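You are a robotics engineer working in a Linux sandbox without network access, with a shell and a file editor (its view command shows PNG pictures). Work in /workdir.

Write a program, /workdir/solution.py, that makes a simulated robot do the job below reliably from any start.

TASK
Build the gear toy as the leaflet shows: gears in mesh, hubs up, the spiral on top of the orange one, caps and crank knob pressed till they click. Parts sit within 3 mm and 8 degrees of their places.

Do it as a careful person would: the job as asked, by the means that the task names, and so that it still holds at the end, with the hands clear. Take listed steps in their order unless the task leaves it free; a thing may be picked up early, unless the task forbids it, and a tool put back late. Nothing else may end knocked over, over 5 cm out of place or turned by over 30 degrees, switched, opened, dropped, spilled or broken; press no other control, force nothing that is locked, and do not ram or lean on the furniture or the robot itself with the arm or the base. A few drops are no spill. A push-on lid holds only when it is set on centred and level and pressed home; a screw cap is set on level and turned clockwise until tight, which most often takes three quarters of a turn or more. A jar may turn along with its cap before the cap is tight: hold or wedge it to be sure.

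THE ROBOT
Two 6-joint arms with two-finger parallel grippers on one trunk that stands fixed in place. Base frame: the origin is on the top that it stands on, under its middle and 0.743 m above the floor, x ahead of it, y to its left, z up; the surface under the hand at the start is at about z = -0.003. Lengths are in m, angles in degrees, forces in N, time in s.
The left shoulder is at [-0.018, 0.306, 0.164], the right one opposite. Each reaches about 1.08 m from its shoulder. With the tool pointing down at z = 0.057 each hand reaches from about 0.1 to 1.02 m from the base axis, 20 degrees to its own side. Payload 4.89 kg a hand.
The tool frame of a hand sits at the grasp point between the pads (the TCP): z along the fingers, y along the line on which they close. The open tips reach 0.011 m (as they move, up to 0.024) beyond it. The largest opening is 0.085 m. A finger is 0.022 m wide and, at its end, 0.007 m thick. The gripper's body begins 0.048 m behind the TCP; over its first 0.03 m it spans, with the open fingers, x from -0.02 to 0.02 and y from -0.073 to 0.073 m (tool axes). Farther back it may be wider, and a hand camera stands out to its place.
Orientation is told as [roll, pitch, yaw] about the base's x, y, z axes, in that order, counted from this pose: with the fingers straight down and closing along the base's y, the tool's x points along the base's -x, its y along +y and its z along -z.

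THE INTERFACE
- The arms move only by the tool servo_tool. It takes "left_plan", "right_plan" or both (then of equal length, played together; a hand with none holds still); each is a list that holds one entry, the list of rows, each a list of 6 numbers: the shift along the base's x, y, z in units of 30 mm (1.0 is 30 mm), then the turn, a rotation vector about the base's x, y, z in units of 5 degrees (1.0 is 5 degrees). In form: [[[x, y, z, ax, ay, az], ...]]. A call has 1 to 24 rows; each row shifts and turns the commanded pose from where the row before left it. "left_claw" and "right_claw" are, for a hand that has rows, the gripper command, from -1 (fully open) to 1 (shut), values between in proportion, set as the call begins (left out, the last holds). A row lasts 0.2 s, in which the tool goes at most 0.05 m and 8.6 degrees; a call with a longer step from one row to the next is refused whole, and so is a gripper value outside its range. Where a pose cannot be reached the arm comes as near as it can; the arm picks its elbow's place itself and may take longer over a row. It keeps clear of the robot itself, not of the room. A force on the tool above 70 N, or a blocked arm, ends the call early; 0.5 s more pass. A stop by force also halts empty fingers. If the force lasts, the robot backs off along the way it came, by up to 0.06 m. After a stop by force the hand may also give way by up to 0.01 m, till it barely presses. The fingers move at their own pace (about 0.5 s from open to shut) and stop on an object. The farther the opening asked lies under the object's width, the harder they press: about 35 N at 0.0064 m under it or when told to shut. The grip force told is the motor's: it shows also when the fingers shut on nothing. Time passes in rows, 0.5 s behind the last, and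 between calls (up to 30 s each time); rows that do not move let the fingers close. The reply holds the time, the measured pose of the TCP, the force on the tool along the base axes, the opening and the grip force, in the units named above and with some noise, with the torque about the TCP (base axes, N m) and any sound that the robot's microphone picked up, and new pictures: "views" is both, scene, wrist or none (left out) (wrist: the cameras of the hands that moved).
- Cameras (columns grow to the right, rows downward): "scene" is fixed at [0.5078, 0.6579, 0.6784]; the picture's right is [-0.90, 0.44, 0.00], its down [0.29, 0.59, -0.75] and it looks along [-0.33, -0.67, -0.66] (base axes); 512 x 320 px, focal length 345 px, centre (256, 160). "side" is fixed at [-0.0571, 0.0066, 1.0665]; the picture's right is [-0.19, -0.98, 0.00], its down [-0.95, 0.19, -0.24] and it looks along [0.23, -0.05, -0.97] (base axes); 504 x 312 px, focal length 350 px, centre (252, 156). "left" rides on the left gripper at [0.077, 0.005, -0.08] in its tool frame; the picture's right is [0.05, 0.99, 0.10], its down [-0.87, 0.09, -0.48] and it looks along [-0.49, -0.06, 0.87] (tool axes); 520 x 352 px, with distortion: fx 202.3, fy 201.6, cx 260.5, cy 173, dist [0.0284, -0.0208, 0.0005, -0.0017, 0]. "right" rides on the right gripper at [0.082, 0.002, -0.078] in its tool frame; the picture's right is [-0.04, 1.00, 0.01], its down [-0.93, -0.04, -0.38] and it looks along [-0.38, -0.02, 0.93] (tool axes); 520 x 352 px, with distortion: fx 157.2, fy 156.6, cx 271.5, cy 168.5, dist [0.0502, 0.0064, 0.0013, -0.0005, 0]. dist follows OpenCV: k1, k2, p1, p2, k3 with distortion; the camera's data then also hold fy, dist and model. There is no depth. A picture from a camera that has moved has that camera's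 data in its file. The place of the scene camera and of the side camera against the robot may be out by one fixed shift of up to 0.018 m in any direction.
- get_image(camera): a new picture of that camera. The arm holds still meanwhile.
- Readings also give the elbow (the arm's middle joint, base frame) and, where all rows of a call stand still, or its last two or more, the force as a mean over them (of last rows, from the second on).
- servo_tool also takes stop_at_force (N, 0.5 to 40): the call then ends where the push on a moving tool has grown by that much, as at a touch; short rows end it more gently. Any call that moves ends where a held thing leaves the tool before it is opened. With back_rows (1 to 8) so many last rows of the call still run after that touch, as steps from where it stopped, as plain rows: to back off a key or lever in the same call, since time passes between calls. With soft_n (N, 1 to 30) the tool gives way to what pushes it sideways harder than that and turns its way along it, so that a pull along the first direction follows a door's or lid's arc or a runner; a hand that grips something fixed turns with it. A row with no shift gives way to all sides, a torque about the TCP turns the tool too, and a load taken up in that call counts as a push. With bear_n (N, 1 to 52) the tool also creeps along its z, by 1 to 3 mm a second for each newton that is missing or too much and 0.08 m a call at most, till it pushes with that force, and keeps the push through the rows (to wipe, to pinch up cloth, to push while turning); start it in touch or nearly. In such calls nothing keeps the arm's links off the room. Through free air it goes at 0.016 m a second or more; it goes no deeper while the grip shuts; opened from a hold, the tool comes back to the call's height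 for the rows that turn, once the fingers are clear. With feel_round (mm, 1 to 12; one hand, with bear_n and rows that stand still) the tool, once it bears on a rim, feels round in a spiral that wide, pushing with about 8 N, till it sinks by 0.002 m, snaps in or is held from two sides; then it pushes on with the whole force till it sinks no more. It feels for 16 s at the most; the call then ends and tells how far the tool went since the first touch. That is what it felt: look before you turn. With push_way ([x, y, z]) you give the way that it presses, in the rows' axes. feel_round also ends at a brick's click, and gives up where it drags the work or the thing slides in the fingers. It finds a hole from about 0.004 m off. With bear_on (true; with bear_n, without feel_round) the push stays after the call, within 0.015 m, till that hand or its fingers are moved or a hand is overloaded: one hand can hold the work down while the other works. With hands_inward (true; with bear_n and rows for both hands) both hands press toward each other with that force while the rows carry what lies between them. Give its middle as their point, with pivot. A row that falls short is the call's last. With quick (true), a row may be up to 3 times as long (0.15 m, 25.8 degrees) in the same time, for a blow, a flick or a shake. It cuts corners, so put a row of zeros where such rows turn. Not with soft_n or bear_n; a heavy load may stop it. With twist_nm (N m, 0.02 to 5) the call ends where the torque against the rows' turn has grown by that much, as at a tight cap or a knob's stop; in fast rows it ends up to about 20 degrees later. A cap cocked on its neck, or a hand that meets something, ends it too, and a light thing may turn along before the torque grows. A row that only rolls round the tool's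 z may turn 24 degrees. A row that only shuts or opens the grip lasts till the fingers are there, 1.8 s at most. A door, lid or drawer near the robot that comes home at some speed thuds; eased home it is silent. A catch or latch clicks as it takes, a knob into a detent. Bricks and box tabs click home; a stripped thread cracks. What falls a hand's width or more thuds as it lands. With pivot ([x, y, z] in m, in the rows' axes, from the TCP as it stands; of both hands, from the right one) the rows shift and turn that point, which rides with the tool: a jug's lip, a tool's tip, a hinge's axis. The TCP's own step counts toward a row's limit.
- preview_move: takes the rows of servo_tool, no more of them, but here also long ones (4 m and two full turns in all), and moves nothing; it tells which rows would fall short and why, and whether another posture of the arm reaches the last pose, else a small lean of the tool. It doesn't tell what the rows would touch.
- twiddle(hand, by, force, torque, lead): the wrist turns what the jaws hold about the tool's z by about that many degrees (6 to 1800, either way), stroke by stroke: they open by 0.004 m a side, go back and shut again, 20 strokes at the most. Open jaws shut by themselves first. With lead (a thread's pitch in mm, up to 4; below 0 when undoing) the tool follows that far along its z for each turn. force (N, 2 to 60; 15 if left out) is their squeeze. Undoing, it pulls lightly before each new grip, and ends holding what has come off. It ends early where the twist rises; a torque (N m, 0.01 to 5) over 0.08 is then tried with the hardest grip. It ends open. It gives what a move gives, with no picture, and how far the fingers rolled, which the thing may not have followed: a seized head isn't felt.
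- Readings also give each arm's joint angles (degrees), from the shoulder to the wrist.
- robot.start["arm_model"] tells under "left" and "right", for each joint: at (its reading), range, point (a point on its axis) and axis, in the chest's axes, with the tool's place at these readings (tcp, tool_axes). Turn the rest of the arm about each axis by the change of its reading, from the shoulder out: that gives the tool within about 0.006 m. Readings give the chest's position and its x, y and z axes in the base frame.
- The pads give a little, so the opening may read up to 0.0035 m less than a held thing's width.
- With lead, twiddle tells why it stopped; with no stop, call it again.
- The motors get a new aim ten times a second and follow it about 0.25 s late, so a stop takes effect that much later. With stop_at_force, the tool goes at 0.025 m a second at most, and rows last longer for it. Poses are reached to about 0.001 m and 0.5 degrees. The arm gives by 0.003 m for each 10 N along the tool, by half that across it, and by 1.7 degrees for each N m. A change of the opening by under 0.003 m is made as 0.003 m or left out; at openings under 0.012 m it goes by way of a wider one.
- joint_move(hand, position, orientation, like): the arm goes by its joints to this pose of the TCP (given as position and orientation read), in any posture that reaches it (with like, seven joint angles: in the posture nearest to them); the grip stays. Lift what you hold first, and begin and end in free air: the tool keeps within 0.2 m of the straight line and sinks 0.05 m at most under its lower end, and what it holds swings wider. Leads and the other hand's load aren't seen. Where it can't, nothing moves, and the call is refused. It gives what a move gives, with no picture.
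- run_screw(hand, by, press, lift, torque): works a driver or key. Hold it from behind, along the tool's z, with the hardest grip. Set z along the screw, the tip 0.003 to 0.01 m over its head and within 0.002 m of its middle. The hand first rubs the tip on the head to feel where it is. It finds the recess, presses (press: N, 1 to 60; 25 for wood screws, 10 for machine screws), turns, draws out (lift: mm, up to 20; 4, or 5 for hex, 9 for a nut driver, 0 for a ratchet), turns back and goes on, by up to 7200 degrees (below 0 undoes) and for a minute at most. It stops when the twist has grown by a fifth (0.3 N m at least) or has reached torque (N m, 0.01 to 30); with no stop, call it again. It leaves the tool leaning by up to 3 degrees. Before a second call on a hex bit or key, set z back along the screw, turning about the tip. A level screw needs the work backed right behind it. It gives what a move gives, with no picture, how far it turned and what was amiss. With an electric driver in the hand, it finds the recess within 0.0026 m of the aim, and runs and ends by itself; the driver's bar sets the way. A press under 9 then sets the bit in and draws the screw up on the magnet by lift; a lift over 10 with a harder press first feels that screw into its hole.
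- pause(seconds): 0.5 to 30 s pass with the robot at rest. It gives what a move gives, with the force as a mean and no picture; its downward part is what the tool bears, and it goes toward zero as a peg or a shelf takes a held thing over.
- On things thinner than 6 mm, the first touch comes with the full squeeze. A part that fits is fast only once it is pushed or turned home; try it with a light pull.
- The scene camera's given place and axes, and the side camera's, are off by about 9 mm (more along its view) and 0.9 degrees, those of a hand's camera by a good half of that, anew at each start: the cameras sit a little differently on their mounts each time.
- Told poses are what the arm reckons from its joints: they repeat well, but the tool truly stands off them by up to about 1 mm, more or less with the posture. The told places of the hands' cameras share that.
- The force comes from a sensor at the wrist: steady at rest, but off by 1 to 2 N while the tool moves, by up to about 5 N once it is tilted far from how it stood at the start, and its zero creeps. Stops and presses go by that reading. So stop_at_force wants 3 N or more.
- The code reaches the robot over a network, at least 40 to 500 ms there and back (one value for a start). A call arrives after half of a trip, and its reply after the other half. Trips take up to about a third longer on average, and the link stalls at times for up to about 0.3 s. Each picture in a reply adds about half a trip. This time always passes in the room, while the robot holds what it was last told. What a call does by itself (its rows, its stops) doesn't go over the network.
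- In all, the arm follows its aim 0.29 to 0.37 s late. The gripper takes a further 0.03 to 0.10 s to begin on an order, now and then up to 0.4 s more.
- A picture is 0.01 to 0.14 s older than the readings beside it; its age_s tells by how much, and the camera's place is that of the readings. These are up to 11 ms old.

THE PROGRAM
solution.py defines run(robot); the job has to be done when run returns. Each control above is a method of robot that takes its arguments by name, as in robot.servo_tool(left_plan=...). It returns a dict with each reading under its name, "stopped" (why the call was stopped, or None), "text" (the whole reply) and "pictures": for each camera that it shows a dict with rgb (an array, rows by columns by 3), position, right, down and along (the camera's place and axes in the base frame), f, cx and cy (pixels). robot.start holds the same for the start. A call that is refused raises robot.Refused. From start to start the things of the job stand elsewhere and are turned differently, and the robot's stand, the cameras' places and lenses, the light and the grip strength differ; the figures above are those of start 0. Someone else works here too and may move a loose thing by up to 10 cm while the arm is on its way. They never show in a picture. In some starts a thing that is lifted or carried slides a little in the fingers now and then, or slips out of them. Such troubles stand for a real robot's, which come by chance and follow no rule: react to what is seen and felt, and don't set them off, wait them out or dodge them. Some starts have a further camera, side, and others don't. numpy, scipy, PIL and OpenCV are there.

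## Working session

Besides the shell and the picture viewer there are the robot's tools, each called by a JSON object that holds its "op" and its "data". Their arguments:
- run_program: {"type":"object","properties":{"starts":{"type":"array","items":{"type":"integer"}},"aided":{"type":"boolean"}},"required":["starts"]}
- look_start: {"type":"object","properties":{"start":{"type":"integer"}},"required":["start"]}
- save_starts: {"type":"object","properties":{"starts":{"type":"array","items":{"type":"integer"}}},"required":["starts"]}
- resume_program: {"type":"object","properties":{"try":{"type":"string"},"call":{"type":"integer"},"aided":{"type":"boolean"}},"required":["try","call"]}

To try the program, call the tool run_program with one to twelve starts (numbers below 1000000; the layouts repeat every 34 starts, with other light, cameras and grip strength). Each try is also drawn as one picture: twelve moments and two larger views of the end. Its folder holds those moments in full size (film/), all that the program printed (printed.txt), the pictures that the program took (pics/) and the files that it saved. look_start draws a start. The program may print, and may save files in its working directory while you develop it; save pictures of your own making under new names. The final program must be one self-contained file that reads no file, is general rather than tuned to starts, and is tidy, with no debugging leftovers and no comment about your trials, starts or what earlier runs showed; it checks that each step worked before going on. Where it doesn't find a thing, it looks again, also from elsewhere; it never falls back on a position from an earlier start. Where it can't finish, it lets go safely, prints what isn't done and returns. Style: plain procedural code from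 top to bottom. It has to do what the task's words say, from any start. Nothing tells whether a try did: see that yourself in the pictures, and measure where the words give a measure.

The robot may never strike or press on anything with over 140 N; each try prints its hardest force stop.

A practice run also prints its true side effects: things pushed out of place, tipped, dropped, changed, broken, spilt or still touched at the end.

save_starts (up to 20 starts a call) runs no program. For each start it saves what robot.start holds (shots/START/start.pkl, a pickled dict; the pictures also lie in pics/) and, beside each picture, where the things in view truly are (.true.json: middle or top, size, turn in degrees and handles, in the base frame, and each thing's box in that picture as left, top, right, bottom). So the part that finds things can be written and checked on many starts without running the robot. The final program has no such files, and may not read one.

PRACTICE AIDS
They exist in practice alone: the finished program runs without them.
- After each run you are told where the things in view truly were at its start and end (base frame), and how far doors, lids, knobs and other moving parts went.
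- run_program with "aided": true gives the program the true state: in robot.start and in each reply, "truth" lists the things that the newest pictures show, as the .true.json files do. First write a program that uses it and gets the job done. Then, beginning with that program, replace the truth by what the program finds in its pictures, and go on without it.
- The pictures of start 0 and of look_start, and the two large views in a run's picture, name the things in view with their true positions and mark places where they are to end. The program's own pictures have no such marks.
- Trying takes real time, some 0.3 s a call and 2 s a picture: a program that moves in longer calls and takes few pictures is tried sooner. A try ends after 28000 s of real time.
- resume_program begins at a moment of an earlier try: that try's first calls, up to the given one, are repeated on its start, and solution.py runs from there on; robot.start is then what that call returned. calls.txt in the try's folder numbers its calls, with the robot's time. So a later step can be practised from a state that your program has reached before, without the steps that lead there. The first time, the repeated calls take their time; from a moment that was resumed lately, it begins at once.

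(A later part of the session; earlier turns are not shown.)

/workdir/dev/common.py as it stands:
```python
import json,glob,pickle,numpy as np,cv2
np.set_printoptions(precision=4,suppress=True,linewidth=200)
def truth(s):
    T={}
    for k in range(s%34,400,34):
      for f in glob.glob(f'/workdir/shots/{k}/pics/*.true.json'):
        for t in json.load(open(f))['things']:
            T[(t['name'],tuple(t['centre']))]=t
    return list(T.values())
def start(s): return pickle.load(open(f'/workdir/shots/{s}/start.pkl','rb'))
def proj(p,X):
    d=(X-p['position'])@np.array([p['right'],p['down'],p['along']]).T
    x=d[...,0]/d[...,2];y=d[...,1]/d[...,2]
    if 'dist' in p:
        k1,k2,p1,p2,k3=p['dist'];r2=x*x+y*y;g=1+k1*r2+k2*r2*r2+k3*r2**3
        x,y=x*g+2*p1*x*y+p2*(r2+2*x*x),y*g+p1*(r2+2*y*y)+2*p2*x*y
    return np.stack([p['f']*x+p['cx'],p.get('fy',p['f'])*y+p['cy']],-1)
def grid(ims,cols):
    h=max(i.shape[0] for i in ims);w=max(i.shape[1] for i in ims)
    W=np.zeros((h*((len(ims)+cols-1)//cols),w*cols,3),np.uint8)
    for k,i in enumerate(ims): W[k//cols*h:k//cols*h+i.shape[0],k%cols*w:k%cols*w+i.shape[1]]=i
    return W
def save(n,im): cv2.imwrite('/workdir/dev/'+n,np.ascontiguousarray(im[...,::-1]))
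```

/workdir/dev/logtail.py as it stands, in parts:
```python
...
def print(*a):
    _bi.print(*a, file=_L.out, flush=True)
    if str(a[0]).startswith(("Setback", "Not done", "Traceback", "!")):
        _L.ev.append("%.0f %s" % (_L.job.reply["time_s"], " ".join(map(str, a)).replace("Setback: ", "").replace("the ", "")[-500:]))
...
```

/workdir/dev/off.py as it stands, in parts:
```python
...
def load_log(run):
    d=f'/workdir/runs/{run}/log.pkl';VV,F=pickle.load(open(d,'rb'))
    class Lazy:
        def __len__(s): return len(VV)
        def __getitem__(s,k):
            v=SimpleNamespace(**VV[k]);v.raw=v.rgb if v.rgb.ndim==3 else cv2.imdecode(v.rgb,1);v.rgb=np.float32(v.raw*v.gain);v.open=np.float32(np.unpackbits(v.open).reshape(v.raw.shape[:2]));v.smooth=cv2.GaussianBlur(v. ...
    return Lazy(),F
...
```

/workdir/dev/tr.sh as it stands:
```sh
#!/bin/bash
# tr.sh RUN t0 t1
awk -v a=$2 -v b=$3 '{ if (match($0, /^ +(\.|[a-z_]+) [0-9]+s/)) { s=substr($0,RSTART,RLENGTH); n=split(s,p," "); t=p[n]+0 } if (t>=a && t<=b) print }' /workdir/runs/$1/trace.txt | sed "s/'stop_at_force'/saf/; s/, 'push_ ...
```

{"op": "run_program", "data": {"starts": [6,14,15,16,17,18,19,20,22,23,24,26], "aided": true}}

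```text
start 6: the program ran to its end; ended at 1281 s after 676 calls; force stops 0; side effects: none; picture: runs/024_start6/film.png
truly, at the start (base frame, m): gear board middle [0.306, -0.126, 0.023], turned -97.0 degrees; red gear middle [0.411, -0.409, 0.004], turned 180.0 degrees; yellow gear middle [0.352, 0.255, 0.004], turned 28.0 degrees; blue gear middle [0.288, 0.145, 0.004], turned 159.0 degrees; orange gear middle [0.164, -0.366, 0.004], turned -165.0 degrees; green gear middle [0.397, 0.082, 0.004], turned 85.0 degrees; spiral disc middle [0.427, -0.191, -0.002], turned 160.0 degrees; axle cap middle [0.452, 0.246, 0.001], turned -47.0 degrees; axle cap middle [0.465, -0.018, 0.001], turned 158.0 degrees; axle cap middle [0.447, 0.173, 0.001], turned 75.0 degrees; axle cap middle [0.288, -0.442, 0.001], turned 152.0 degrees; axle cap middle [0.113, -0.121, 0.001], turned 172.0 degrees; crank knob middle [0.42, -0.113, 0.002], turned -52.0 degrees; gear toy leaflet middle [0.59, -0.133, 0.135], turned -93.0 degrees
truly, at the end (base frame, m): gear board middle [0.292, -0.18, 0.023], turned -97.0 degrees; red gear middle [0.296, -0.093, 0.024], turned -97.0 degrees; yellow gear middle [0.326, -0.162, 0.024], turned -96.0 degrees; blue gear middle [0.272, -0.197, 0.024], turned 125.0 degrees; orange gear middle [0.305, -0.247, 0.024], turned 97.0 degrees; green gear middle [0.266, -0.278, 0.024], turned 44.0 degrees; spiral disc middle [0.305, -0.247, 0.038], turned -95.0 degrees; axle cap middle [0.266, -0.278, 0.042], turned -93.0 degrees; axle cap middle [0.326, -0.162, 0.042], turned -174.0 degrees; axle cap middle [0.305, -0.247, 0.051], turned 37.0 degrees; axle cap middle [0.297, -0.093, 0.042], turned -153.0 degrees; axle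 cap middle [0.272, -0.197, 0.042], turned 143.0 degrees; crank knob middle [0.292, -0.125, 0.036], turned -177.0 degrees
121 board could not be measured; 329 ! off yellow [ 5. -3.  0.] 0 0; 335 ! off yellow [ 1. -5.  1.] 0 0; 335 toy is not where it was; 433 toy is not where it was; 550 ! off yellow [ 4. -2.  1.] 0 0; 557 ! off yellow [ 0. -6.  0.] 0 0; 557 toy is not where it was; 660 toy is not where it was; 777 ! off yellow [0. 6. 0.] 0 0; 785 ! off yellow [ 1. -5. -0.] 0 0; 789 ! off yellow [ 1. -6. -0.] 0 0 END 1281s cpu 130 views 188

start 14: the program ran to its end; ended at 691 s after 369 calls; force stops 0; side effects: none; picture: runs/024_start14/film.png
truly, at the start (base frame, m): gear board middle [0.262, 0.013, 0.029], turned 84.0 degrees; red gear middle [0.16, 0.25, 0.01], turned 36.0 degrees; yellow gear middle [0.132, -0.205, 0.01], turned -9.0 degrees; blue gear middle [0.345, -0.236, 0.01], turned -79.0 degrees; orange gear middle [0.367, 0.268, 0.01], turned 147.0 degrees; green gear middle [0.309, 0.368, 0.01], turned 115.0 degrees; spiral disc middle [0.291, -0.36, 0.004], turned 163.0 degrees; axle cap middle [0.221, 0.385, 0.007], turned 33.0 degrees; axle cap middle [0.455, 0.005, 0.007], turned 94.0 degrees; axle cap middle [0.398, 0.107, 0.007], turned -7.0 degrees; axle cap middle [0.437, -0.18, 0.007], turned 126.0 degrees; axle cap middle [0.465, 0.078, 0.007], turned -61.0 degrees; crank knob middle [0.472, -0.064, 0.008], turned 77.0 degrees; gear toy leaflet middle [0.608, -0.013, 0.133], turned -86.0 degrees
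truly, at the end (base frame, m): gear board middle [0.262, 0.014, 0.029], turned 84.0 degrees; red gear middle [0.26, -0.074, 0.03], turned 85.0 degrees; yellow gear middle [0.229, -0.005, 0.03], turned 48.0 degrees; blue gear middle [0.283, 0.032, 0.03], turned -30.0 degrees; orange gear middle [0.249, 0.082, 0.03], turned 50.0 degrees; green gear middle [0.288, 0.114, 0.03], turned 107.0 degrees; spiral disc middle [0.248, 0.081, 0.045], turned -96.0 degrees; axle cap middle [0.287, 0.114, 0.049], turned -47.0 degrees; axle cap middle [0.282, 0.032, 0.049], turned 85.0 degrees; axle cap middle [0.228, -0.005, 0.049], turned -25.0 degrees; axle cap middle [0.259, -0.074, 0.049], turned 152.0 degrees; axle cap middle [0.248, 0.082, 0.058], turned -68.0 degrees; crank knob middle [0.262, -0.042, 0.043], turned 15.0 degrees
 END 691s cpu 79 views 94

start 15: the program ran to its end; ended at 790 s after 445 calls; force stops 0; side effects: none; picture: runs/024_start15/film.png
truly, at the start (base frame, m): gear board middle [0.31, 0.051, 0.022], turned -88.0 degrees; red gear middle [0.209, 0.364, 0.004], turned 167.0 degrees; yellow gear middle [0.232, 0.528, 0.004], turned -109.0 degrees; blue gear middle [0.325, -0.155, 0.004], turned -67.0 degrees; orange gear middle [0.593, 0.321, 0.004], turned -83.0 degrees; green gear middle [0.187, -0.023, 0.004], turned -72.0 degrees; spiral disc middle [0.109, -0.193, -0.002], turned 116.0 degrees; axle cap middle [0.404, 0.515, 0.001], turned 4.0 degrees; axle cap middle [0.182, 0.044, 0.001], turned 27.0 degrees; axle cap middle [0.459, 0.202, 0.001], turned -152.0 degrees; axle cap middle [0.432, 0.002, 0.001], turned 18.0 degrees; axle cap middle [0.417, 0.091, 0.001], turned 172.0 degrees; crank knob middle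 [0.235, -0.251, 0.002], turned -51.0 degrees; gear toy leaflet middle [0.589, 0.061, 0.118], turned -89.0 degrees
truly, at the end (base frame, m): gear board middle [0.307, 0.049, 0.022], turned -88.0 degrees; red gear middle [0.298, 0.132, 0.023], turned -87.0 degrees; yellow gear middle [0.336, 0.072, 0.023], turned 164.0 degrees; blue gear middle [0.29, 0.03, 0.023], turned -46.0 degrees; orange gear middle [0.329, -0.012, 0.023], turned -73.0 degrees; green gear middle [0.297, -0.047, 0.023], turned -68.0 degrees; spiral disc middle [0.329, -0.012, 0.037], turned 95.0 degrees; axle cap middle [0.29, 0.03, 0.04], turned -78.0 degrees; axle cap middle [0.297, -0.047, 0.04], turned 11.0 degrees; axle cap middle [0.329, -0.012, 0.049], turned 162.0 degrees; axle cap middle [0.298, 0.132, 0.04], turned 24.0 degrees; axle cap middle [0.336, 0.072, 0.04], turned 143.0 degrees; crank knob middle [0.3, 0.101, 0.035], turned -139.0 degrees
139 ! off red [-1.  0. -2.] 0 0; 222 blue is not where it was; 333 ! off blue [ 1.  2. -2.] 0 0; 376 ! off orange [-1.  2. -1.] 0 0; 608 ! off cap [-0.  2. -1.] 0 0; 739 ! off knob [ 1.  2. -1.] 0 0; 743 ! off knob [ 1.  2. -1.] 0 0; press knob END 790s cpu 97 views 112

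start 16: the program ran to its end; ended at 786 s after 351 calls; force stops 0; side effects: none; picture: runs/024_start16/film.png
truly, at the start (base frame, m): gear board middle [0.258, 0.065, 0.019], turned 1.0 degrees; red gear middle [0.515, -0.215, 0.001], turned -165.0 degrees; yellow gear middle [0.299, -0.181, 0.001], turned -35.0 degrees; blue gear middle [0.178, 0.361, 0.001], turned -157.0 degrees; orange gear middle [0.485, 0.476, 0.001], turned 43.0 degrees; green gear middle [0.372, 0.236, 0.001], turned 69.0 degrees; spiral disc middle [0.18, -0.313, -0.005], turned -29.0 degrees; axle cap middle [0.374, 0.456, -0.002], turned -96.0 degrees; axle cap middle [0.166, 0.215, -0.002], turned 27.0 degrees; axle cap middle [0.22, -0.117, -0.002], turned -71.0 degrees; axle cap middle [0.43, 0.346, -0.002], turned -98.0 degrees; axle cap middle [0.444, 0.096, -0.002], turned -42.0 degrees; crank knob middle [0.335, -0.268, -0.001], turned -94.0 degrees; gear toy leaflet middle [0.598, 0.084, 0.126], turned -88.0 degrees
truly, at the end (base frame, m): gear board middle [0.258, 0.065, 0.019], turned 1.0 degrees; red gear middle [0.176, 0.057, 0.019], turned 2.0 degrees; yellow gear middle [0.236, 0.095, 0.019], turned -35.0 degrees; blue gear middle [0.277, 0.048, 0.019], turned -158.0 degrees; orange gear middle [0.32, 0.086, 0.019], turned 13.0 degrees; green gear middle [0.354, 0.053, 0.019], turned 53.0 degrees; spiral disc middle [0.32, 0.086, 0.034], turned 4.0 degrees; axle cap middle [0.32, 0.086, 0.046], turned -159.0 degrees; axle cap middle [0.236, 0.095, 0.037], turned 25.0 degrees; axle cap middle [0.354, 0.053, 0.037], turned -45.0 degrees; axle cap middle [0.176, 0.058, 0.037], turned -155.0 degrees; axle cap middle [0.277, 0.048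, 0.037], turned -68.0 degrees; crank knob middle [0.207, 0.058, 0.032], turned -49.0 degrees
press knob END 786s cpu 76 views 94

start 17: the program ran to its end; ended at 676 s after 359 calls; force stops 0; side effects: none; picture: runs/024_start17/film.png
truly, at the start (base frame, m): gear board middle [0.297, -0.019, 0.025], turned -86.0 degrees; red gear middle [0.074, 0.177, 0.007], turned 165.0 degrees; yellow gear middle [0.214, 0.219, 0.007], turned 23.0 degrees; blue gear middle [0.411, -0.312, 0.007], turned -53.0 degrees; orange gear middle [0.31, 0.337, 0.007], turned -15.0 degrees; green gear middle [0.336, -0.424, 0.007], turned 53.0 degrees; spiral disc middle [0.414, 0.28, 0.001], turned -84.0 degrees; axle cap middle [0.436, -0.03, 0.004], turned 18.0 degrees; axle cap middle [0.25, -0.319, 0.004], turned 175.0 degrees; axle cap middle [0.134, 0.016, 0.004], turned -91.0 degrees; axle cap middle [0.099, -0.138, 0.004], turned -86.0 degrees; axle cap middle [0.101, -0.187, 0.004], turned -172.0 degrees; crank knob middle [0.039, -0.187, 0.005], turned -53.0 degrees; gear toy leaflet middle [0.573, 0.05, 0.135], turned -90.0 degrees
truly, at the end (base frame, m): gear board middle [0.295, -0.019, 0.025], turned -86.0 degrees; red gear middle [0.283, 0.063, 0.026], turned -85.0 degrees; yellow gear middle [0.323, 0.004, 0.026], turned -15.0 degrees; blue gear middle [0.279, -0.039, 0.026], turned 2.0 degrees; orange gear middle [0.319, -0.08, 0.026], turned -30.0 degrees; green gear middle [0.288, -0.116, 0.026], turned 116.0 degrees; spiral disc middle [0.319, -0.08, 0.04], turned -87.0 degrees; axle cap middle [0.323, 0.004, 0.044], turned 42.0 degrees; axle cap middle [0.283, 0.063, 0.044], turned -154.0 degrees; axle cap middle [0.279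, -0.039, 0.044], turned 160.0 degrees; axle cap middle [0.288, -0.115, 0.044], turned -105.0 degrees; axle cap middle [0.319, -0.079, 0.052], turned 179.0 degrees; crank knob middle [0.286, 0.032, 0.038], turned -153.0 degrees
press knob END 676s cpu 76 views 94

start 18: the program ran to its end; ended at 783 s after 430 calls; force stops 0; side effects: none; picture: runs/024_start18/film.png
truly, at the start (base frame, m): gear board middle [0.275, 0.01, 0.019], turned -79.0 degrees; red gear middle [0.153, 0.266, 0.001], turned -127.0 degrees; yellow gear middle [0.308, -0.284, 0.001], turned 5.0 degrees; blue gear middle [0.396, -0.246, 0.001], turned -7.0 degrees; orange gear middle [0.222, 0.389, 0.001], turned -162.0 degrees; green gear middle [0.39, 0.234, 0.001], turned 20.0 degrees; spiral disc middle [0.386, -0.376, -0.005], turned -110.0 degrees; axle cap middle [0.358, 0.33, -0.002], turned 48.0 degrees; axle cap middle [0.488, -0.195, -0.002], turned -164.0 degrees; axle cap middle [0.423, 0.058, -0.002], turned -157.0 degrees; axle cap middle [0.499, -0.021, -0.002], turned -125.0 degrees; axle cap middle [0.15, -0.213, -0.002], turned -160.0 degrees; crank knob middle [0.497, -0.299, -0.001], turned -64.0 degrees; gear toy leaflet middle [0.617, 0.035, 0.114], turned -86.0 degrees
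truly, at the end (base frame, m): gear board middle [0.276, 0.011, 0.019], turned -79.0 degrees; red gear middle [0.255, 0.093, 0.02], turned -79.0 degrees; yellow gear middle [0.302, 0.037, 0.02], turned 134.0 degrees; blue gear middle [0.262, -0.011, 0.02], turned 32.0 degrees; orange gear middle [0.307, -0.047, 0.02], turned 20.0 degrees; green gear middle [0.279, -0.087, 0.02], turned -86.0 degrees; spiral disc middle [0.307, -0.047, 0.034], turned -79.0 degrees; axle cap middle [0.307, -0.047, 0.047], turned -6.0 degrees; axle cap middle [0.302, 0.037, 0.038], turned -125.0 degrees; axle cap middle [0.279, -0.087, 0.038], turned -159.0 degrees; axle cap middle [0.255, 0.092, 0.038], turned -167.0 degrees; axle cap middle [0.262, -0.011, 0.038], turned -163.0 degrees; crank knob middle [0.261, 0.062, 0.033], turned -121.0 degrees
213 blue is not where it was; detour END 783s cpu 100 views 115

start 19: the program ran to its end; ended at 646 s after 360 calls; force stops 0; side effects: none; picture: runs/024_start19/film.png
truly, at the start (base frame, m): gear board middle [0.282, 0.084, 0.023], turned -88.0 degrees; red gear middle [0.189, 0.297, 0.004], turned -15.0 degrees; yellow gear middle [0.219, -0.192, 0.004], turned -79.0 degrees; blue gear middle [0.326, -0.173, 0.004], turned -174.0 degrees; orange gear middle [0.426, -0.02, 0.004], turned -59.0 degrees; green gear middle [0.312, 0.311, 0.004], turned 60.0 degrees; spiral disc middle [0.271, -0.347, -0.002], turned 89.0 degrees; axle cap middle [0.106, 0.099, 0.001], turned 162.0 degrees; axle cap middle [0.156, 0.03, 0.001], turned -36.0 degrees; axle cap middle [0.429, 0.13, 0.001], turned 28.0 degrees; axle cap middle [0.455, -0.27, 0.001], turned 121.0 degrees; axle cap middle [0.355, 0.462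, 0.001], turned -75.0 degrees; crank knob middle [0.388, 0.213, 0.002], turned 56.0 degrees; gear toy leaflet middle [0.574, 0.073, 0.133], turned -90.0 degrees
truly, at the end (base frame, m): gear board middle [0.28, 0.081, 0.023], turned -88.0 degrees; red gear middle [0.271, 0.168, 0.024], turned -87.0 degrees; yellow gear middle [0.311, 0.105, 0.024], turned -16.0 degrees; blue gear middle [0.263, 0.061, 0.024], turned -136.0 degrees; orange gear middle [0.303, 0.016, 0.024], turned 16.0 degrees; green gear middle [0.269, -0.021, 0.024], turned -67.0 degrees; spiral disc middle [0.303, 0.016, 0.039], turned 93.0 degrees; axle cap middle [0.303, 0.016, 0.052], turned 177.0 degrees; axle cap middle [0.263, 0.061, 0.043], turned -30.0 degrees; axle cap middle [0.311, 0.105, 0.043], turned -1.0 degrees; axle cap middle [0.271, 0.168, 0.043], turned -177.0 degrees; axle cap middle [0.269, -0.021, 0.043], turned -155.0 degrees; crank knob middle [0.273, 0.135, 0.037], turned -128.0 degrees
492 ! off cap [-2.  1.  2.] 0 0 END 646s cpu 77 views 94

start 20: the program ran to its end; ended at 930 s after 496 calls; force stops 0; side effects: none; picture: runs/024_start20/film.png
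truly, at the start (base frame, m): gear board middle [0.312, 0.094, 0.024], turned -86.0 degrees; red gear middle [0.191, 0.324, 0.006], turned 83.0 degrees; yellow gear middle [0.13, 0.099, 0.006], turned -24.0 degrees; blue gear middle [0.43, -0.271, 0.006], turned -66.0 degrees; orange gear middle [0.376, 0.497, 0.006], turned -50.0 degrees; green gear middle [0.37, 0.406, 0.006], turned 72.0 degrees; spiral disc middle [0.38, -0.096, 0.0], turned 67.0 degrees; axle cap middle [0.313, 0.513, 0.003], turned 63.0 degrees; axle cap middle [0.395, 0.335, 0.003], turned 74.0 degrees; axle cap middle [0.308, 0.277, 0.003], turned -2.0 degrees; axle cap middle [0.317, -0.092, 0.003], turned -77.0 degrees; axle cap middle [0.424, 0.112, 0.003], turned 96.0 degrees; crank knob middle [0.174, -0.215, 0.004], turned 115.0 degrees; gear toy leaflet middle [0.602, 0.117, 0.128], turned -86.0 degrees
truly, at the end (base frame, m): gear board middle [0.335, 0.087, 0.024], turned -90.0 degrees; red gear middle [0.328, 0.173, 0.025], turned -89.0 degrees; yellow gear middle [0.365, 0.109, 0.025], turned -17.0 degrees; blue gear middle [0.317, 0.068, 0.025], turned -25.0 degrees; orange gear middle [0.355, 0.023, 0.025], turned -120.0 degrees; green gear middle [0.321, -0.011, 0.025], turned 82.0 degrees; spiral disc middle [0.355, 0.023, 0.039], turned 90.0 degrees; axle cap middle [0.355, 0.023, 0.052], turned -24.0 degrees; axle cap middle [0.317, 0.068, 0.043], turned 33.0 degrees; axle cap middle [0.365, 0.109, 0.043], turned -30.0 degrees; axle cap middle [0.328, 0.172, 0.043], turned -7.0 degrees; axle cap middle [0.321, -0.011, 0.043], turned 55.0 degrees; crank knob middle [0.329, 0.141, 0.038], turned -129.0 degrees
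193 red does not go onto its axle; 308 red is not where it was; 464 ! off yellow [ 0.  2. -2.] 0 0; 593 ! off green [-2. -0.  0.] 0 0; 599 ! off green [-2.  1. -1.] 0 0 END 930s cpu 108 views 133

start 22: the program ran to its end; ended at 895 s after 518 calls; force stops 0; side effects: none; picture: runs/024_start22/film.png
truly, at the start (base frame, m): gear board middle [0.301, -0.001, 0.026], turned 95.0 degrees; red gear middle [0.105, 0.186, 0.008], turned 62.0 degrees; yellow gear middle [0.101, -0.105, 0.008], turned -50.0 degrees; blue gear middle [0.379, -0.245, 0.008], turned -101.0 degrees; orange gear middle [0.422, 0.365, 0.008], turned -154.0 degrees; green gear middle [0.304, 0.298, 0.008], turned -153.0 degrees; spiral disc middle [0.194, -0.243, 0.002], turned -89.0 degrees; axle cap middle [0.142, 0.018, 0.005], turned 44.0 degrees; axle cap middle [0.381, 0.261, 0.005], turned -101.0 degrees; axle cap middle [0.41, -0.024, 0.005], turned -142.0 degrees; axle cap middle [0.268, 0.191, 0.005], turned 150.0 degrees; axle cap middle [0.42, 0.032, 0.005], turned 133.0 degrees; crank knob middle [0.295, -0.202, 0.006], turned 121.0 degrees; gear toy leaflet middle [0.594, 0.045, 0.132], turned -89.0 degrees
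truly, at the end (base frame, m): gear board middle [0.301, -0.002, 0.026], turned 95.0 degrees; red gear middle [0.314, -0.084, 0.027], turned 95.0 degrees; yellow gear middle [0.102, -0.068, 0.008], turned 54.0 degrees; blue gear middle [0.379, -0.245, 0.008], turned -101.0 degrees; orange gear middle [0.422, 0.365, 0.008], turned -154.0 degrees; green gear middle [0.304, 0.298, 0.008], turned -153.0 degrees; spiral disc middle [0.194, -0.243, 0.002], turned -89.0 degrees; axle cap middle [0.142, 0.018, 0.005], turned 44.0 degrees; axle cap middle [0.381, 0.261, 0.005], turned -101.0 degrees; axle cap middle [0.41, -0.024, 0.005], turned -142.0 degrees; axle cap middle [0.268, 0.191, 0.005], turned 150.0 degrees; axle cap middle [0.42, 0.032, 0.005], turned 133.0 degrees; crank knob middle [0.295, -0.202, 0.006], turned 121.0 degrees
185 ! slip 3.6s after grip in ['build', 'install', 'pick'] [ 100. -106.  112.]; 185 yellow slipped out of fingers; 292 yellow is not where it was; 370 yellow was not found; 479 yellow is not where it was; 561 yellow was not found; 670 fingers met something on way to yellow; 781 fingers met something on way to yellow; 887 yellow is not where it was; 895 Not done: yellow, blue, orange, green, disc, cap of red, cap of yellow, cap of blue, cap of orange, cap of green, knob END 895s cpu 140 views 152

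start 23: the program ran to its end; ended at 749 s after 391 calls; force stops 0; side effects: none; picture: runs/024_start23/film.png
truly, at the start (base frame, m): gear board middle [0.289, -0.05, 0.018], turned -87.0 degrees; red gear middle [0.272, 0.162, 0.001], turned 164.0 degrees; yellow gear middle [0.374, -0.245, 0.001], turned -146.0 degrees; blue gear middle [0.364, 0.29, 0.001], turned -46.0 degrees; orange gear middle [0.255, 0.389, 0.001], turned -37.0 degrees; green gear middle [0.131, -0.147, 0.001], turned 143.0 degrees; spiral disc middle [0.289, -0.377, -0.005], turned 178.0 degrees; axle cap middle [0.425, 0.406, -0.002], turned -28.0 degrees; axle cap middle [0.169, -0.066, -0.002], turned 3.0 degrees; axle cap middle [0.445, -0.049, -0.002], turned 75.0 degrees; axle cap middle [0.119, -0.02, -0.002], turned -49.0 degrees; crank knob middle [0.417, 0.099, -0.001], turned 64.0 degrees; gear toy leaflet middle [0.572, 0.025, 0.116], turned -78.0 degrees
truly, at the end (base frame, m): gear board middle [0.287, -0.05, 0.018], turned -87.0 degrees; red gear middle [0.277, 0.032, 0.019], turned -89.0 degrees; yellow gear middle [0.316, -0.028, 0.019], turned -15.0 degrees; blue gear middle [0.271, -0.069, 0.019], turned -90.0 degrees; orange gear middle [0.31, -0.11, 0.019], turned -164.0 degrees; green gear middle [0.278, -0.145, 0.019], turned 115.0 degrees; spiral disc middle [0.31, -0.111, 0.033], turned -85.0 degrees; axle cap middle [0.31, -0.11, 0.045], turned -130.0 degrees; axle cap middle [0.278, 0.031, 0.037], turned -91.0 degrees; axle cap middle [0.271, -0.069, 0.037], turned -2.0 degrees; axle cap middle [0.316, -0.028, 0.037], turned 90.0 degrees; axle cap middle [0.278, -0.145, 0.037], turned 172.0 degrees; crank knob middle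 [0.278, 0.001, 0.032], turned -106.0 degrees
detour END 749s cpu 86 views 97

start 24: the program ran to its end; ended at 740 s after 429 calls; force stops 0; side effects: none; picture: runs/024_start24/film.png
truly, at the start (base frame, m): gear board middle [0.317, 0.032, 0.024], turned -88.0 degrees; red gear middle [0.378, -0.248, 0.005], turned 11.0 degrees; yellow gear middle [0.411, 0.419, 0.005], turned -174.0 degrees; blue gear middle [0.147, 0.303, 0.005], turned 176.0 degrees; orange gear middle [0.153, 0.1, 0.005], turned 19.0 degrees; green gear middle [0.335, -0.403, 0.005], turned 79.0 degrees; spiral disc middle [0.065, -0.275, -0.001], turned -6.0 degrees; axle cap middle [0.473, -0.194, 0.002], turned 141.0 degrees; axle cap middle [0.364, 0.31, 0.002], turned -108.0 degrees; axle cap middle [0.42, -0.024, 0.002], turned -15.0 degrees; axle cap middle [0.201, -0.043, 0.002], turned 79.0 degrees; axle cap middle [0.212, -0.198, 0.002], turned 130.0 degrees; crank knob middle [0.398, -0.164, 0.003], turned 32.0 degrees; gear toy leaflet middle [0.593, 0.03, 0.137], turned -87.0 degrees
truly, at the end (base frame, m): gear board middle [0.315, 0.031, 0.024], turned -89.0 degrees; red gear middle [0.308, 0.118, 0.025], turned -89.0 degrees; yellow gear middle [0.347, 0.053, 0.025], turned 91.0 degrees; blue gear middle [0.298, 0.011, 0.025], turned -159.0 degrees; orange gear middle [0.336, -0.034, 0.025], turned 13.0 degrees; green gear middle [0.302, -0.07, 0.025], turned 142.0 degrees; spiral disc middle [0.336, -0.034, 0.04], turned -86.0 degrees; axle cap middle [0.347, 0.054, 0.044], turned -167.0 degrees; axle cap middle [0.297, 0.011, 0.044], turned -118.0 degrees; axle cap middle [0.308, 0.118, 0.044], turned -46.0 degrees; axle cap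 middle [0.302, -0.07, 0.044], turned 100.0 degrees; axle cap middle [0.337, -0.034, 0.053], turned 134.0 degrees; crank knob middle [0.309, 0.085, 0.038], turned -147.0 degrees
468 cap of blue is not where it was; 688 ! off knob [ 1.  1. -1.] 0 3; press knob END 740s cpu 89 views 112

start 26: the program ran to its end; ended at 887 s after 431 calls; force stops 0; side effects: none; picture: runs/024_start26/film.png
truly, at the start (base frame, m): gear board middle [0.303, -0.013, 0.028], turned -95.0 degrees; red gear middle [0.404, -0.313, 0.009], turned 111.0 degrees; yellow gear middle [0.172, -0.065, 0.009], turned 132.0 degrees; blue gear middle [0.17, 0.184, 0.009], turned 109.0 degrees; orange gear middle [0.319, 0.232, 0.009], turned -138.0 degrees; green gear middle [0.441, 0.201, 0.009], turned -29.0 degrees; spiral disc middle [0.144, -0.19, 0.003], turned -178.0 degrees; axle cap middle [0.407, 0.299, 0.006], turned -163.0 degrees; axle cap middle [0.42, 0.088, 0.006], turned 172.0 degrees; axle cap middle [0.454, 0.046, 0.006], turned 156.0 degrees; axle cap middle [0.481, 0.138, 0.006], turned -127.0 degrees; axle cap middle [0.26, -0.193, 0.006], turned -98.0 degrees; crank knob middle [0.449, -0.077, 0.007], turned 30.0 degrees; gear toy leaflet middle [0.598, -0.076, 0.137], turned -95.0 degrees
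truly, at the end (base frame, m): gear board middle [0.302, -0.014, 0.028], turned -96.0 degrees; red gear middle [0.305, 0.074, 0.029], turned -97.0 degrees; yellow gear middle [0.336, 0.005, 0.029], turned -167.0 degrees; blue gear middle [0.281, -0.031, 0.029], turned 103.0 degrees; orange gear middle [0.315, -0.082, 0.029], turned -172.0 degrees; green gear middle [0.276, -0.114, 0.029], turned -44.0 degrees; spiral disc middle [0.316, -0.081, 0.044], turned -94.0 degrees; axle cap middle [0.305, 0.074, 0.048], turned 162.0 degrees; axle cap middle [0.276, -0.113, 0.048], turned -160.0 degrees; axle cap middle [0.315, -0.081, 0.057], turned 141.0 degrees; axle cap middle [0.282, -0.032, 0.048], turned -153.0 degrees; axle cap middle [0.336, 0.005, 0.048], turned -135.0 degrees; crank knob middle [0.301, 0.041, 0.042], turned -109.0 degrees
210 ! slip 4.1s after grip in ['build', 'install', 'pick'] [171. -65. 114.]; 210 yellow slipped out of fingers; 336 ! slid yellow [-0. -0. -2.] 0; 336 ! off yellow [-1.  1. -3.] 0 0; 340 ! off yellow [-1.  1. -2.] 0 0; 478 ! off green [ 1.  1. -3.] 0 0; 482 ! off green [ 2.  0. -3.] 0 1; detour END 887s cpu 102 views 115
```

```bash
cd /workdir/dev; cat > t18.py <<'E'
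from off import *
V,F=load_log('024_start22')
ks=[k for k in range(len(V)) if 'pick' in V[k].who]
print([(k,V[k].t) for k in ks])
for k in ks[2:]:
    print(k,[t for t in V[k].truth if 'yellow' in t['name']])
save('a.png',grid([V[k].raw for k in ks[3:9]],3))
E
python t18.py; W=200 ./tr.sh 024_start6 0 340 | grep -v "^ \. " | cut -c1-260| head -60
```

```text
[(22, 127.9), (23, 132.7), (24, 141.0), (28, 173.1), (29, 177.8), (46, 287.0), (47, 291.8), (80, 474.2), (81, 479.0), (114, 661.7), (115, 666.3), (132, 773.2), (133, 777.9), (150, 882.6), (151, 887.2)]
24 [{'name': 'yellow gear', 'centre': [0.101, -0.105, 0.008], 'size': [0.055, 0.053, 0.02], 'yaw': -50.0, 'tilt': 0, 'foot_top_z': [-0.002, 0.018]}]
28 [{'name': 'yellow gear', 'centre': [0.101, -0.105, 0.008], 'size': [0.055, 0.053, 0.02], 'yaw': -50.0, 'tilt': 0, 'foot_top_z': [-0.002, 0.018]}]
29 [{'name': 'yellow gear', 'centre': [0.101, -0.105, 0.008], 'size': [0.055, 0.053, 0.02], 'yaw': -50.0, 'tilt': 0, 'foot_top_z': [-0.002, 0.018]}]
46 []
47 []
80 []
81 []
114 []
115 []
132 []
133 []
150 [{'name': 'yellow gear', 'centre': [0.102, -0.068, 0.008], 'size': [0.055, 0.053, 0.02], 'yaw': 54.0, 'tilt': 180, 'foot_top_z': [-0.002, 0.018]}]
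151 [{'name': 'yellow gear', 'centre': [0.102, -0.068, 0.008], 'size': [0.055, 0.053, 0.02], 'yaw': 54.0, 'tilt': 180, 'foot_top_z': [-0.002, 0.018]}]
 fit#0 find_board v9 [ -0.72 -10.07 -4.53 0. 0. 1.17] q0.85 in0.85 
 fit#1 find_board v9 [-0.1 0. 1. 0. 0. 0.04] q0.65 in0.09 
 fit#2 find_board v9 [-0.04 0.08 1.09 0. 0. 0.07] q0.81 in0.73 
 fit#3 calibrate v21 [-3.15 -0.48 -4.64 0. 0. 0.7 ] q0.15 in0.07 
Setback: the board could not be measured
 fit#4 find_board v31 [-1. -0.06 -3.21 0. 0. -0.72] q0.89 in0.89 
 fit#5 find_board v31 [ 0.06 -0.13 0.18 0. 0. 0.04] q0.67 in0.08 
 fit#6 find_board v31 [ 0.05 -0.11 0.55 0. 0. 0.07] q0.80 in0.54 
 fit#7 calibrate v43 [-0.55 0.43 3.29 0. 0. 0.21] q0.57 in0.44 
 calibrate 238s (cpu 4.1) ([293.5, -181.7, 13.4, -96.4, 0.0], (0.9925), [array([-5.09, 8.17, 5.17, 1.55, 0.76, -0.36]), array([-3.72, -1.34, 1.38, -0.21, 0.54, -0.52])], [320.0, -718.3, 0.0, -2.6, 0.0
 find_parts 238s (cpu 13.5) [('red', (1.06, [411.7, -408.4])), ('yellow', (0.65, [353.6, 261.6])), ('blue', (0.5, [287.8, 145.3])), ('orange', (0.49, [166.1, -364.8])), ('green', (0.78, [397.2, 81.4])
 plan_transfer 238s (cpu 0.2) ('red', ('right', (-20, 0), 1.5, -5.0, [297.4, -95.0, 13.4, -96.4, 0.0]))
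 fit#18 measure_again v44 [ 0.15 -0.06 -0.11 0. 0. -0.01] q0.47 in0.73 
 fit#19 measure_again v45 [ 0. 0.36 -0.24 0. 0. 0.08] q0.58 in0.73 
 fit#20 measure_in_hand v46 [ 0.24 0.35 0. -0. 0. -0.59] q0.60 in0.64 
 fit#23 measure_in_hand v46 [ 0.33 0.27 2.84 -0.07 -0.04 -0.64] q0.60 in0.63 
 measure_in_hand 278s (cpu 0.9) err [ 0.2 -0.2 -0.5] tilt 0 true 0
 carry_over 283s (cpu 0.1) (64, 0)
 fit#35 measure_in_hand v47 [ 0.14 0.28 0. 0. -0. -0.04] q0.66 in0.70 
 fit#38 measure_in_hand v47 [ 0.14 0.27 2.94 -0.08 0.01 -0.05] q0.66 in0.70 
 measure_in_hand 284s (cpu 0.7) err [ 0.2 0.1 -1.2] tilt 0 true 0
 fit#50 measure_toy v47 [0.18 0.27 0.02 0. 0. 0.01] q0.81 in0.68 
 fit#51 measure_toy v47 [-0. 0. 0.02 0. 0. -0.01] q0.81 in0.68 
 fit#52 measure_in_hand v48 [ 0.02 -0.47 0. -0. 0. -0.03] q0.66 in0.69 
 fit#55 measure_in_hand v48 [ 0.06 -0.38 2.98 0.1 -0.16 -0.06] q0.67 in0.69 
 measure_in_hand 288s (cpu 0.7) err [ 0.3 -0.1 -1.3] tilt 0 true 0
 fit#67 measure_toy v48 [-0.07 -0.07 0.04 0. 0. -0.06] q0.80 in0.68 
 fit#68 measure_toy v48 [-0.01 0. 0.03 0. 0. -0.02] q0.80 in0.68 
 slip_onto_axle 296s (cpu 0.0) [-0.35 -0.19 -1.08 -0.04 -0.09 -0.21]
 fit#69 measure_toy v49 [-0.22 -0.18 -0.04 0. 0. 0.09] q0.60 in0.49 
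 fit#70 measure_toy v49 [ 0.09 -0.01 -0.03 0. 0. 0.04] q0.64 in0.53 
 fit#71 check_seated v49 [-0.02 0.22 -0.63 0. 0. 0.07] q0.51 in0.50 
 plan_transfer 302s (cpu 1.0) ('yellow', ('left', (-10, 0), 1.7, -5.0, [327.1, -163.2, 13.4, -167.4, 0.0]))
 fit#80 measure_again v50 [-0.01 0. 0.02 0. 0. -0. ] q0.58 in0.74 
 fit#81 measure_again v51 [ 1.56 -0.66 0.13 0. 0. 0.05] q0.60 in0.67 
 fit#82 measure_in_hand v52 [ 0.97 -1.73 0. -0. 0. 0.5 ] q0.44 in0.45 
! off yellow [ 5. -3. 0.] 0 0
 measure_in_hand 329s (cpu 0.7) err [ 5.1 -2.5 0.4] tilt 0 true 0
 carry_over 334s (cpu 0.1) (-63, 0)
 fit#97 measure_in_hand v53 [-0.15 -0.06 0. -0. -0. 0.19] q0.51 in0.53 
 fit#100 measure_in_hand v53 [-0.1 0.02 2.88 0.38 0.11 0.22] q0.52 in0.52 
 fit#102 measure_in_hand v53 [-0.11 -0.03 3.04 -0.23 -0.36 2.52] q0.31 in0.48 
 fit#106 measure_in_hand v53 [-0.05 0.08 0.28 -0.63 -0.2 -0.13] q0.30 in0.22 
! off yellow [ 1. -5. 1.] 0 0
 measure_in_hand 335s (cpu 0.5) err [ 0.9 -5.5 0.9] tilt 0 true 0
 fit#112 measure_toy v53 [ 1.11 -2.07 0.13 0. 0. 0.71] q0.28 in0.18 
 fit#113 measure_toy v53 [ 0.09 0.2 0.06 0. 0. -0.02] q0.29 in0.17 
Setback: the toy is not where it was
```

View /workdir/dev/a.png

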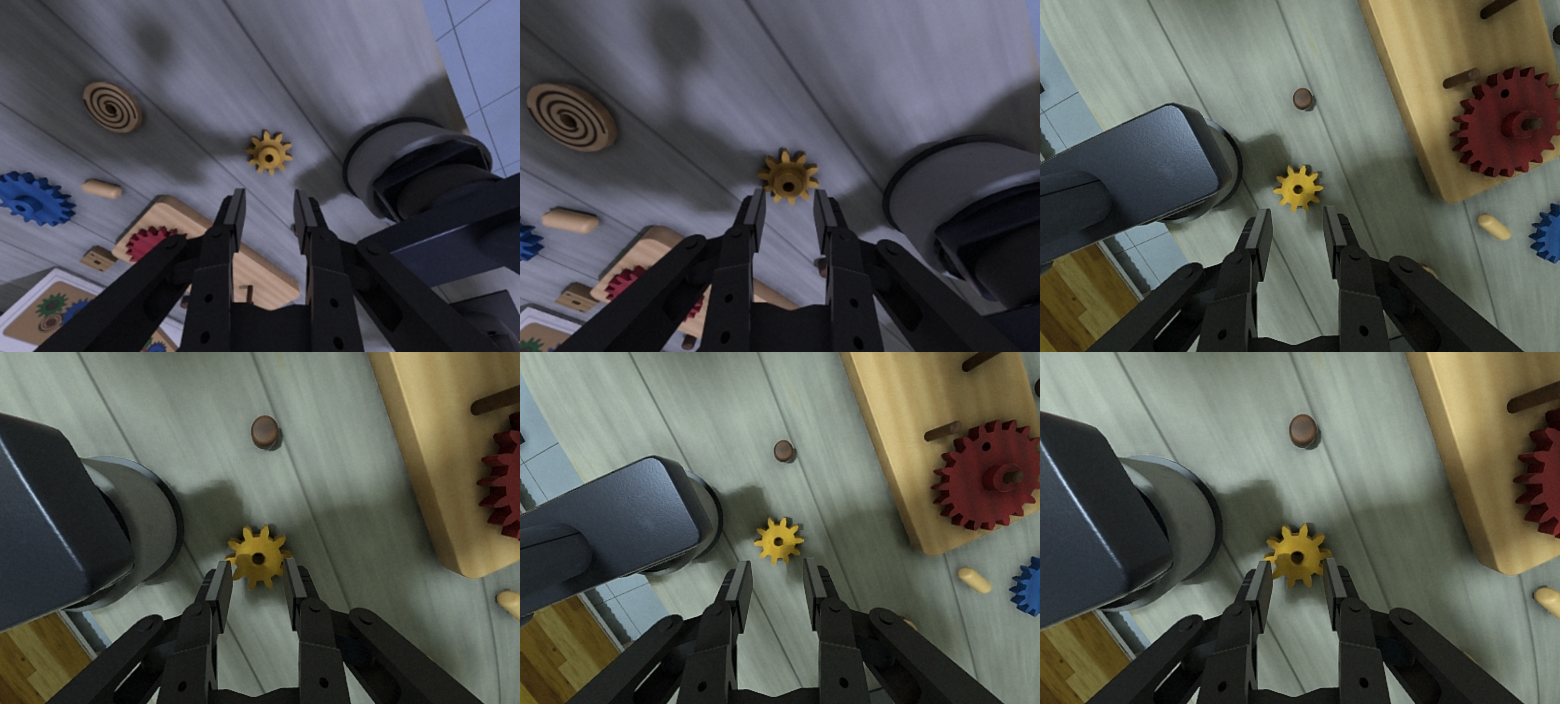

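```bash
cd /workdir/dev; cat > t18.py <<'E'
from off import *
for r in sys.argv[1:]:
    V,F=load_log(r);last={}
    for k in range(len(V)):
        v=V[k]
        for t in v.truth or []:
            if 'board' in t['name'] or 'leaflet' in t['name']:
                c=np.r_[np.array(t['centre'][:2])*1e3,t['yaw']]
                if t['name'] in last and np.abs(c-last[t['name']][0]).max()>2.5: print(r,t['name'],last[t['name']],'->',c,k,v.t,v.who[-3:-1])
                last[t['name']]=(c,k)
E
python t18.py 024_start{6,15,20,26} 023_start13; grep -h "calibrate" ../runs/02[34]_start*/trace.txt | sed 's/np.float64//; s/array//g; s/  */ /g' | cut -c1-190
```

```text
024_start6 gear board (array([ 306., -126.,  -97.]), 10) -> [ 293. -182.  -97.] 11 66.8 ['look_at_toy', 'look_at']
024_start20 gear board (array([312.,  94., -86.]), 26) -> [333.  88. -89.] 27 213.0 ['survey', 'look_round']
023_start13 gear board (array([240.,  20., -91.]), 10) -> [288.   1. -91.] 11 60.3 ['look_at_toy', 'look_at']
 fit#3 calibrate v21 [-0.3 0.44 0.63 0. 0. -0.09] q0.83 in0.79 
 calibrate 116s (cpu 2.9) ([236.4, 16.7, 19.5, -76.3, 0.0], (0.9761), [([-6.26, 0.33, 11.45, -0.26, -0.1 , -0.13]), ([-1.4 , -1.36, -1.25, -0.03, -0.35, 0.09])], [320.0, -587.4, 0.0, 6.9, 0.
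 fit#3 calibrate v21 [ 0.05 0.36 0.16 0. 0. -0.07] q0.85 in0.83 
 calibrate 111s (cpu 2.9) ([285.0, 8.5, 16.0, -86.5, 0.0], (0.9715), [([-0.84, -2.28, -7.3 , 0.04, 0.07, 0.01]), ([-1.8 , 4.62, 5.43, 0.06, -0.25, -0.14])], [320.0, -572.3, 0.0, 5.6, 0.0], [
 fit#3 calibrate v21 [-0.39 -0.77 -0.05 0. 0. 0.19] q0.88 in0.84 
 calibrate 107s (cpu 3.0) ([229.6, -76.1, 13.0, 111.4, 0.0], (1.0015), [([-5.6 , 1.59, 8.48, -0.1 , -0.06, 0.03]), ([-0.95, -4.29, -0.09, 0.04, -0.07, -0.12])], [320.0, -652.6, 0.0, -2.9, 0.
 fit#3 calibrate v21 [-0.1 0.12 0.09 0. 0. 0.03] q0.84 in0.84 
 calibrate 101s (cpu 3.0) ([320.3, 21.8, 13.8, -92.0, 0.0], (0.9566), [([-4.93, 3.79, -1.8 , -0.25, -0.33, -0.1 ]), ([-3.83, 0.76, -1.69, -0.02, 0.58, 0.06])], [320.0, -595.9, 0.0, -7.8, 0.0
 fit#3 calibrate v21 [ 0.83 -0.18 1.81 0. 0. -0.23] q0.08 in0.09 
 fit#7 calibrate v43 [-0.29 -0.7 1.64 0. 0. 0.13] q0.82 in0.79 
 calibrate 217s (cpu 3.3) ([288.1, 0.5, 17.3, -91.5, 0.0], (0.9335), [([ 0.28, -4.56, -1.15, 0.34, 0.12, -0.13]), ([ 1.64, -2.56, -10.57, 0.79, -0.03, -0.05])], [320.0, -538.8, 0.0, 2.1, 0.0
 fit#3 calibrate v21 [ 0.03 0.05 0.4 0. 0. -0.11] q0.85 in0.84 
 calibrate 106s (cpu 2.9) ([272.2, 64.6, 10.4, -91.9, 0.0], (0.9957), [([ 0.52, 6.23, -1.99, -0.24, -0.24, 0.35]), ([-1.99, -9.01, 5.4 , -0.18, -0.1 , 0.59])], [320.0, -546.1, 0.0, -0.7, 0.0
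 fit#3 calibrate v21 [ 0.04 0.13 1.29 0. 0. -0.19] q0.74 in0.72 
 calibrate 100s (cpu 3.0) ([328.3, 34.5, 10.0, -93.1, 0.0], (0.9403), [([-4.61, -2.4 , -7.5 , -0.03, -0.07, 0.07]), ([1.24, 1.15, 3.03, 0.3 , 0.38, 0.33])], [320.0, -553.5, 0.0, 0.7, 0.0], [
 fit#3 calibrate v21 [-0.52 0.07 0.85 0. 0. -0.16] q0.79 in0.81 
 calibrate 117s (cpu 2.9) ([313.7, 37.9, 18.3, 91.1, 0.0], (0.9832), [([ 1.15, -1.21, 1.38, 0.39, 0.39, -0.07]), ([-5.22, -2.79, 10.01, 0.5 , -0.16, 0.3 ])], [320.0, -604.1, 0.0, 5.2, 0.0], 
 fit#3 calibrate v21 [ 0.05 -0.03 0.09 0. 0. 0.02] q0.83 in0.81 
 calibrate 108s (cpu 3.0) ([319.3, 10.8, 11.6, -88.0, 0.0], (0.932), [([-1.95, 0.55, 0.12, 0.22, 0.05, 0.69]), ([-0.42, -0.37, -5.91, -0.19, 0.23, 0.06])], [320.0, -551.3, 0.0, 3.8, 0.0], [4
 fit#3 calibrate v21 [-0.52 1.1 1.61 0. 0. -0.18] q0.82 in0.80 
 calibrate 103s (cpu 3.0) ([246.3, 29.9, 16.1, -87.0, 0.0], (0.9967), [([ 3.42, -7.4 , 16.1 , 0.55, 0.43, 0.26]), ([-1.37, -8.75, 1.7 , -0.25, 0.16, -0.2 ])], [320.0, -586.9, 0.0, -0.1, 0.0]
 fit#3 calibrate v21 [-0.61 -0.36 2.69 0. 0. 0.22] q0.82 in0.79 
 calibrate 105s (cpu 3.0) ([264.0, -39.2, 13.5, -83.2, 0.0], (0.9549), [([-5.9 , 3.83, -9.07, -0.11, -0.15, -0.28]), ([ 2.31, 0.44, -7.3 , 0.46, 0.3 , -0.1 ])], [320.0, -628.0, 0.0, 3.2, 0.0
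 fit#3 calibrate v21 [-0.31 -0.36 0.56 0. 0. 0.26] q0.76 in0.76 
 calibrate 115s (cpu 4.0) ([261.6, 13.5, 19.7, 84.4, 0.0], (1.0066), [([-2.57, 3.55, -0.71, -0.45, -0.26, -0.63]), ([-4.64, -3.54, 4.9 , 0.51, -0.24, 0.08])], [320.0, -581.3, 0.0, 4.8, 0.0],
 fit#3 calibrate v21 [-0.1 0.06 -0.79 0. 0. 0.2 ] q0.81 in0.78 
 calibrate 106s (cpu 3.9) ([310.1, 51.0, 12.3, -88.1, 0.0], (0.9494), [([ 3.43, -6.04, 9.05, -0.03, -0.18, 0.19]), ([ 1.07, 0.4 , -0.7 , -0.09, 0.4 , -0.44])], [320.0, -531.3, 0.0, 1.2, 0.0]
 fit#3 calibrate v21 [-0.03 1.18 4.62 0. 0. -0.41] q0.80 in0.75 
 calibrate 138s (cpu 3.7) ([258.2, 65.9, 10.0, 1.4, 0.0], (0.9469), [([ 2.94, -0.34, -4.61, 0.02, 0.28, 0.38]), ([ -1.82, 1.2 , -10.9 , -0.03, 0.29, -0.23])], [320.0, -523.3, 0.0, 2.1, 0.0],
 fit#3 calibrate v21 [-0.69 -0.02 2.55 0. 0. -0.05] q0.83 in0.79 
 calibrate 110s (cpu 4.3) ([297.1, -19.2, 15.9, -86.3, 0.0], (0.9488), [([ 1.5 , 0.3 , -1.15, 0.14, -0.03, -0.06]), ([ 3.83, -1.39, 8.67, 0.04, -0.22, -0.17])], [320.0, -632.8, 0.0, -0.2, 0.
 fit#3 calibrate v21 [-0.03 0.32 0.67 0. 0. -0.11] q0.87 in0.84 
 calibrate 105s (cpu 3.8) ([275.5, 9.4, 10.7, -79.5, 0.0], (0.9617), [([ 0.11, -1.01, -3.37, -0.17, -0.27, -0.04]), ([-0.98, -2.61, 2.37, -0.09, 0.22, -0.14])], [320.0, -577.9, 0.0, 5.4, 0.0
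 fit#3 calibrate v21 [-0.65 0.32 2.68 0. 0. -0.23] q0.78 in0.73 
 calibrate 104s (cpu 4.0) ([281.7, 83.3, 14.7, -88.2, 0.0], (1.0045), [([ 0.7 , 0.64, -3.54, 0.42, -0.02, 0.18]), ([-1.34, 5.34, 1.84, -0.2 , -0.24, 0.44])], [320.0, -539.4, 0.0, 0.8, 0.0], 
 fit#3 calibrate v21 [-0.46 -0.61 0.68 0. 0. 0.34] q0.75 in0.72 
 calibrate 111s (cpu 3.9) ([311.0, 94.8, 13.9, -85.2, 0.0], (0.9774), [([-0.3 , 4.1 , 4.43, -0.08, 0.44, -0.35]), ([-0.33, -4.1 , -2.88, 0.17, 0.23, -0.17])], [320.0, -502.3, 0.0, 3.7, 0.0],
 fit#3 calibrate v21 [ 0.21 -0.01 -0.52 0. 0. -0.1 ] q0.83 in0.79 
 calibrate 109s (cpu 3.8) ([300.9, -1.0, 16.1, 94.9, 0.0], (0.9504), [([-0.66, 1.19, -2.23, 0.06, -0.27, 0.19]), ([-3.22, -1.28, -1.73, -0.59, 0.06, 0.06])], [320.0, -599.5, 0.0, 0.9, 0.0], 
 fit#3 calibrate v21 [-0.21 0.08 2.32 0. 0. -0.08] q0.84 in0.79 
 calibrate 113s (cpu 3.9) ([288.3, -49.8, 10.2, -87.0, 0.0], (0.9405), [([ 1.85, -0.45, -1.18, 0.13, 0.24, -0.01]), ([ 3.22, -3.38, 5.03, 0.9 , 0.48, 0.69])], [320.0, -615.6, 0.0, 5.6, 0.0],
 fit#3 calibrate v21 [0.18 0.17 0.13 0. 0. 0.03] q0.84 in0.81 
 calibrate 101s (cpu 3.9) ([317.0, 31.9, 14.1, -87.9, 0.0], (0.9991), [([ 5.36, 7.03, 7.32, -0.22, -0.38, 0.59]), ([-0.41, -3.4 , 1.09, -0.31, 0.2 , 0.16])], [320.0, -580.4, 0.0, 1.7, 0.0], 
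 fit#3 calibrate v21 [ 0.22 0.07 -0.4 0. 0. -0.02] q0.84 in0.83 
 calibrate 126s (cpu 3.9) ([302.3, -13.0, 18.4, -95.2, 0.0], (1.0044), [([-0.95, -1.73, 12.69, -0.81, 0.01, 0.34]), ([ 1.37, -4.81, -3.56, 0.09, -0.1 , -0.16])], [320.0, -618.3, 0.0, -5.2, 0
 fit#3 calibrate v21 [-3.15 -0.48 -4.64 0. 0. 0.7 ] q0.15 in0.07 
 fit#7 calibrate v43 [-0.55 0.43 3.29 0. 0. 0.21] q0.57 in0.44 
 calibrate 238s (cpu 4.1) ([293.5, -181.7, 13.4, -96.4, 0.0], (0.9925), [([-5.09, 8.17, 5.17, 1.55, 0.76, -0.36]), ([-3.72, -1.34, 1.38, -0.21, 0.54, -0.52])], [320.0, -718.3, 0.0, -2.6, 0.0
```

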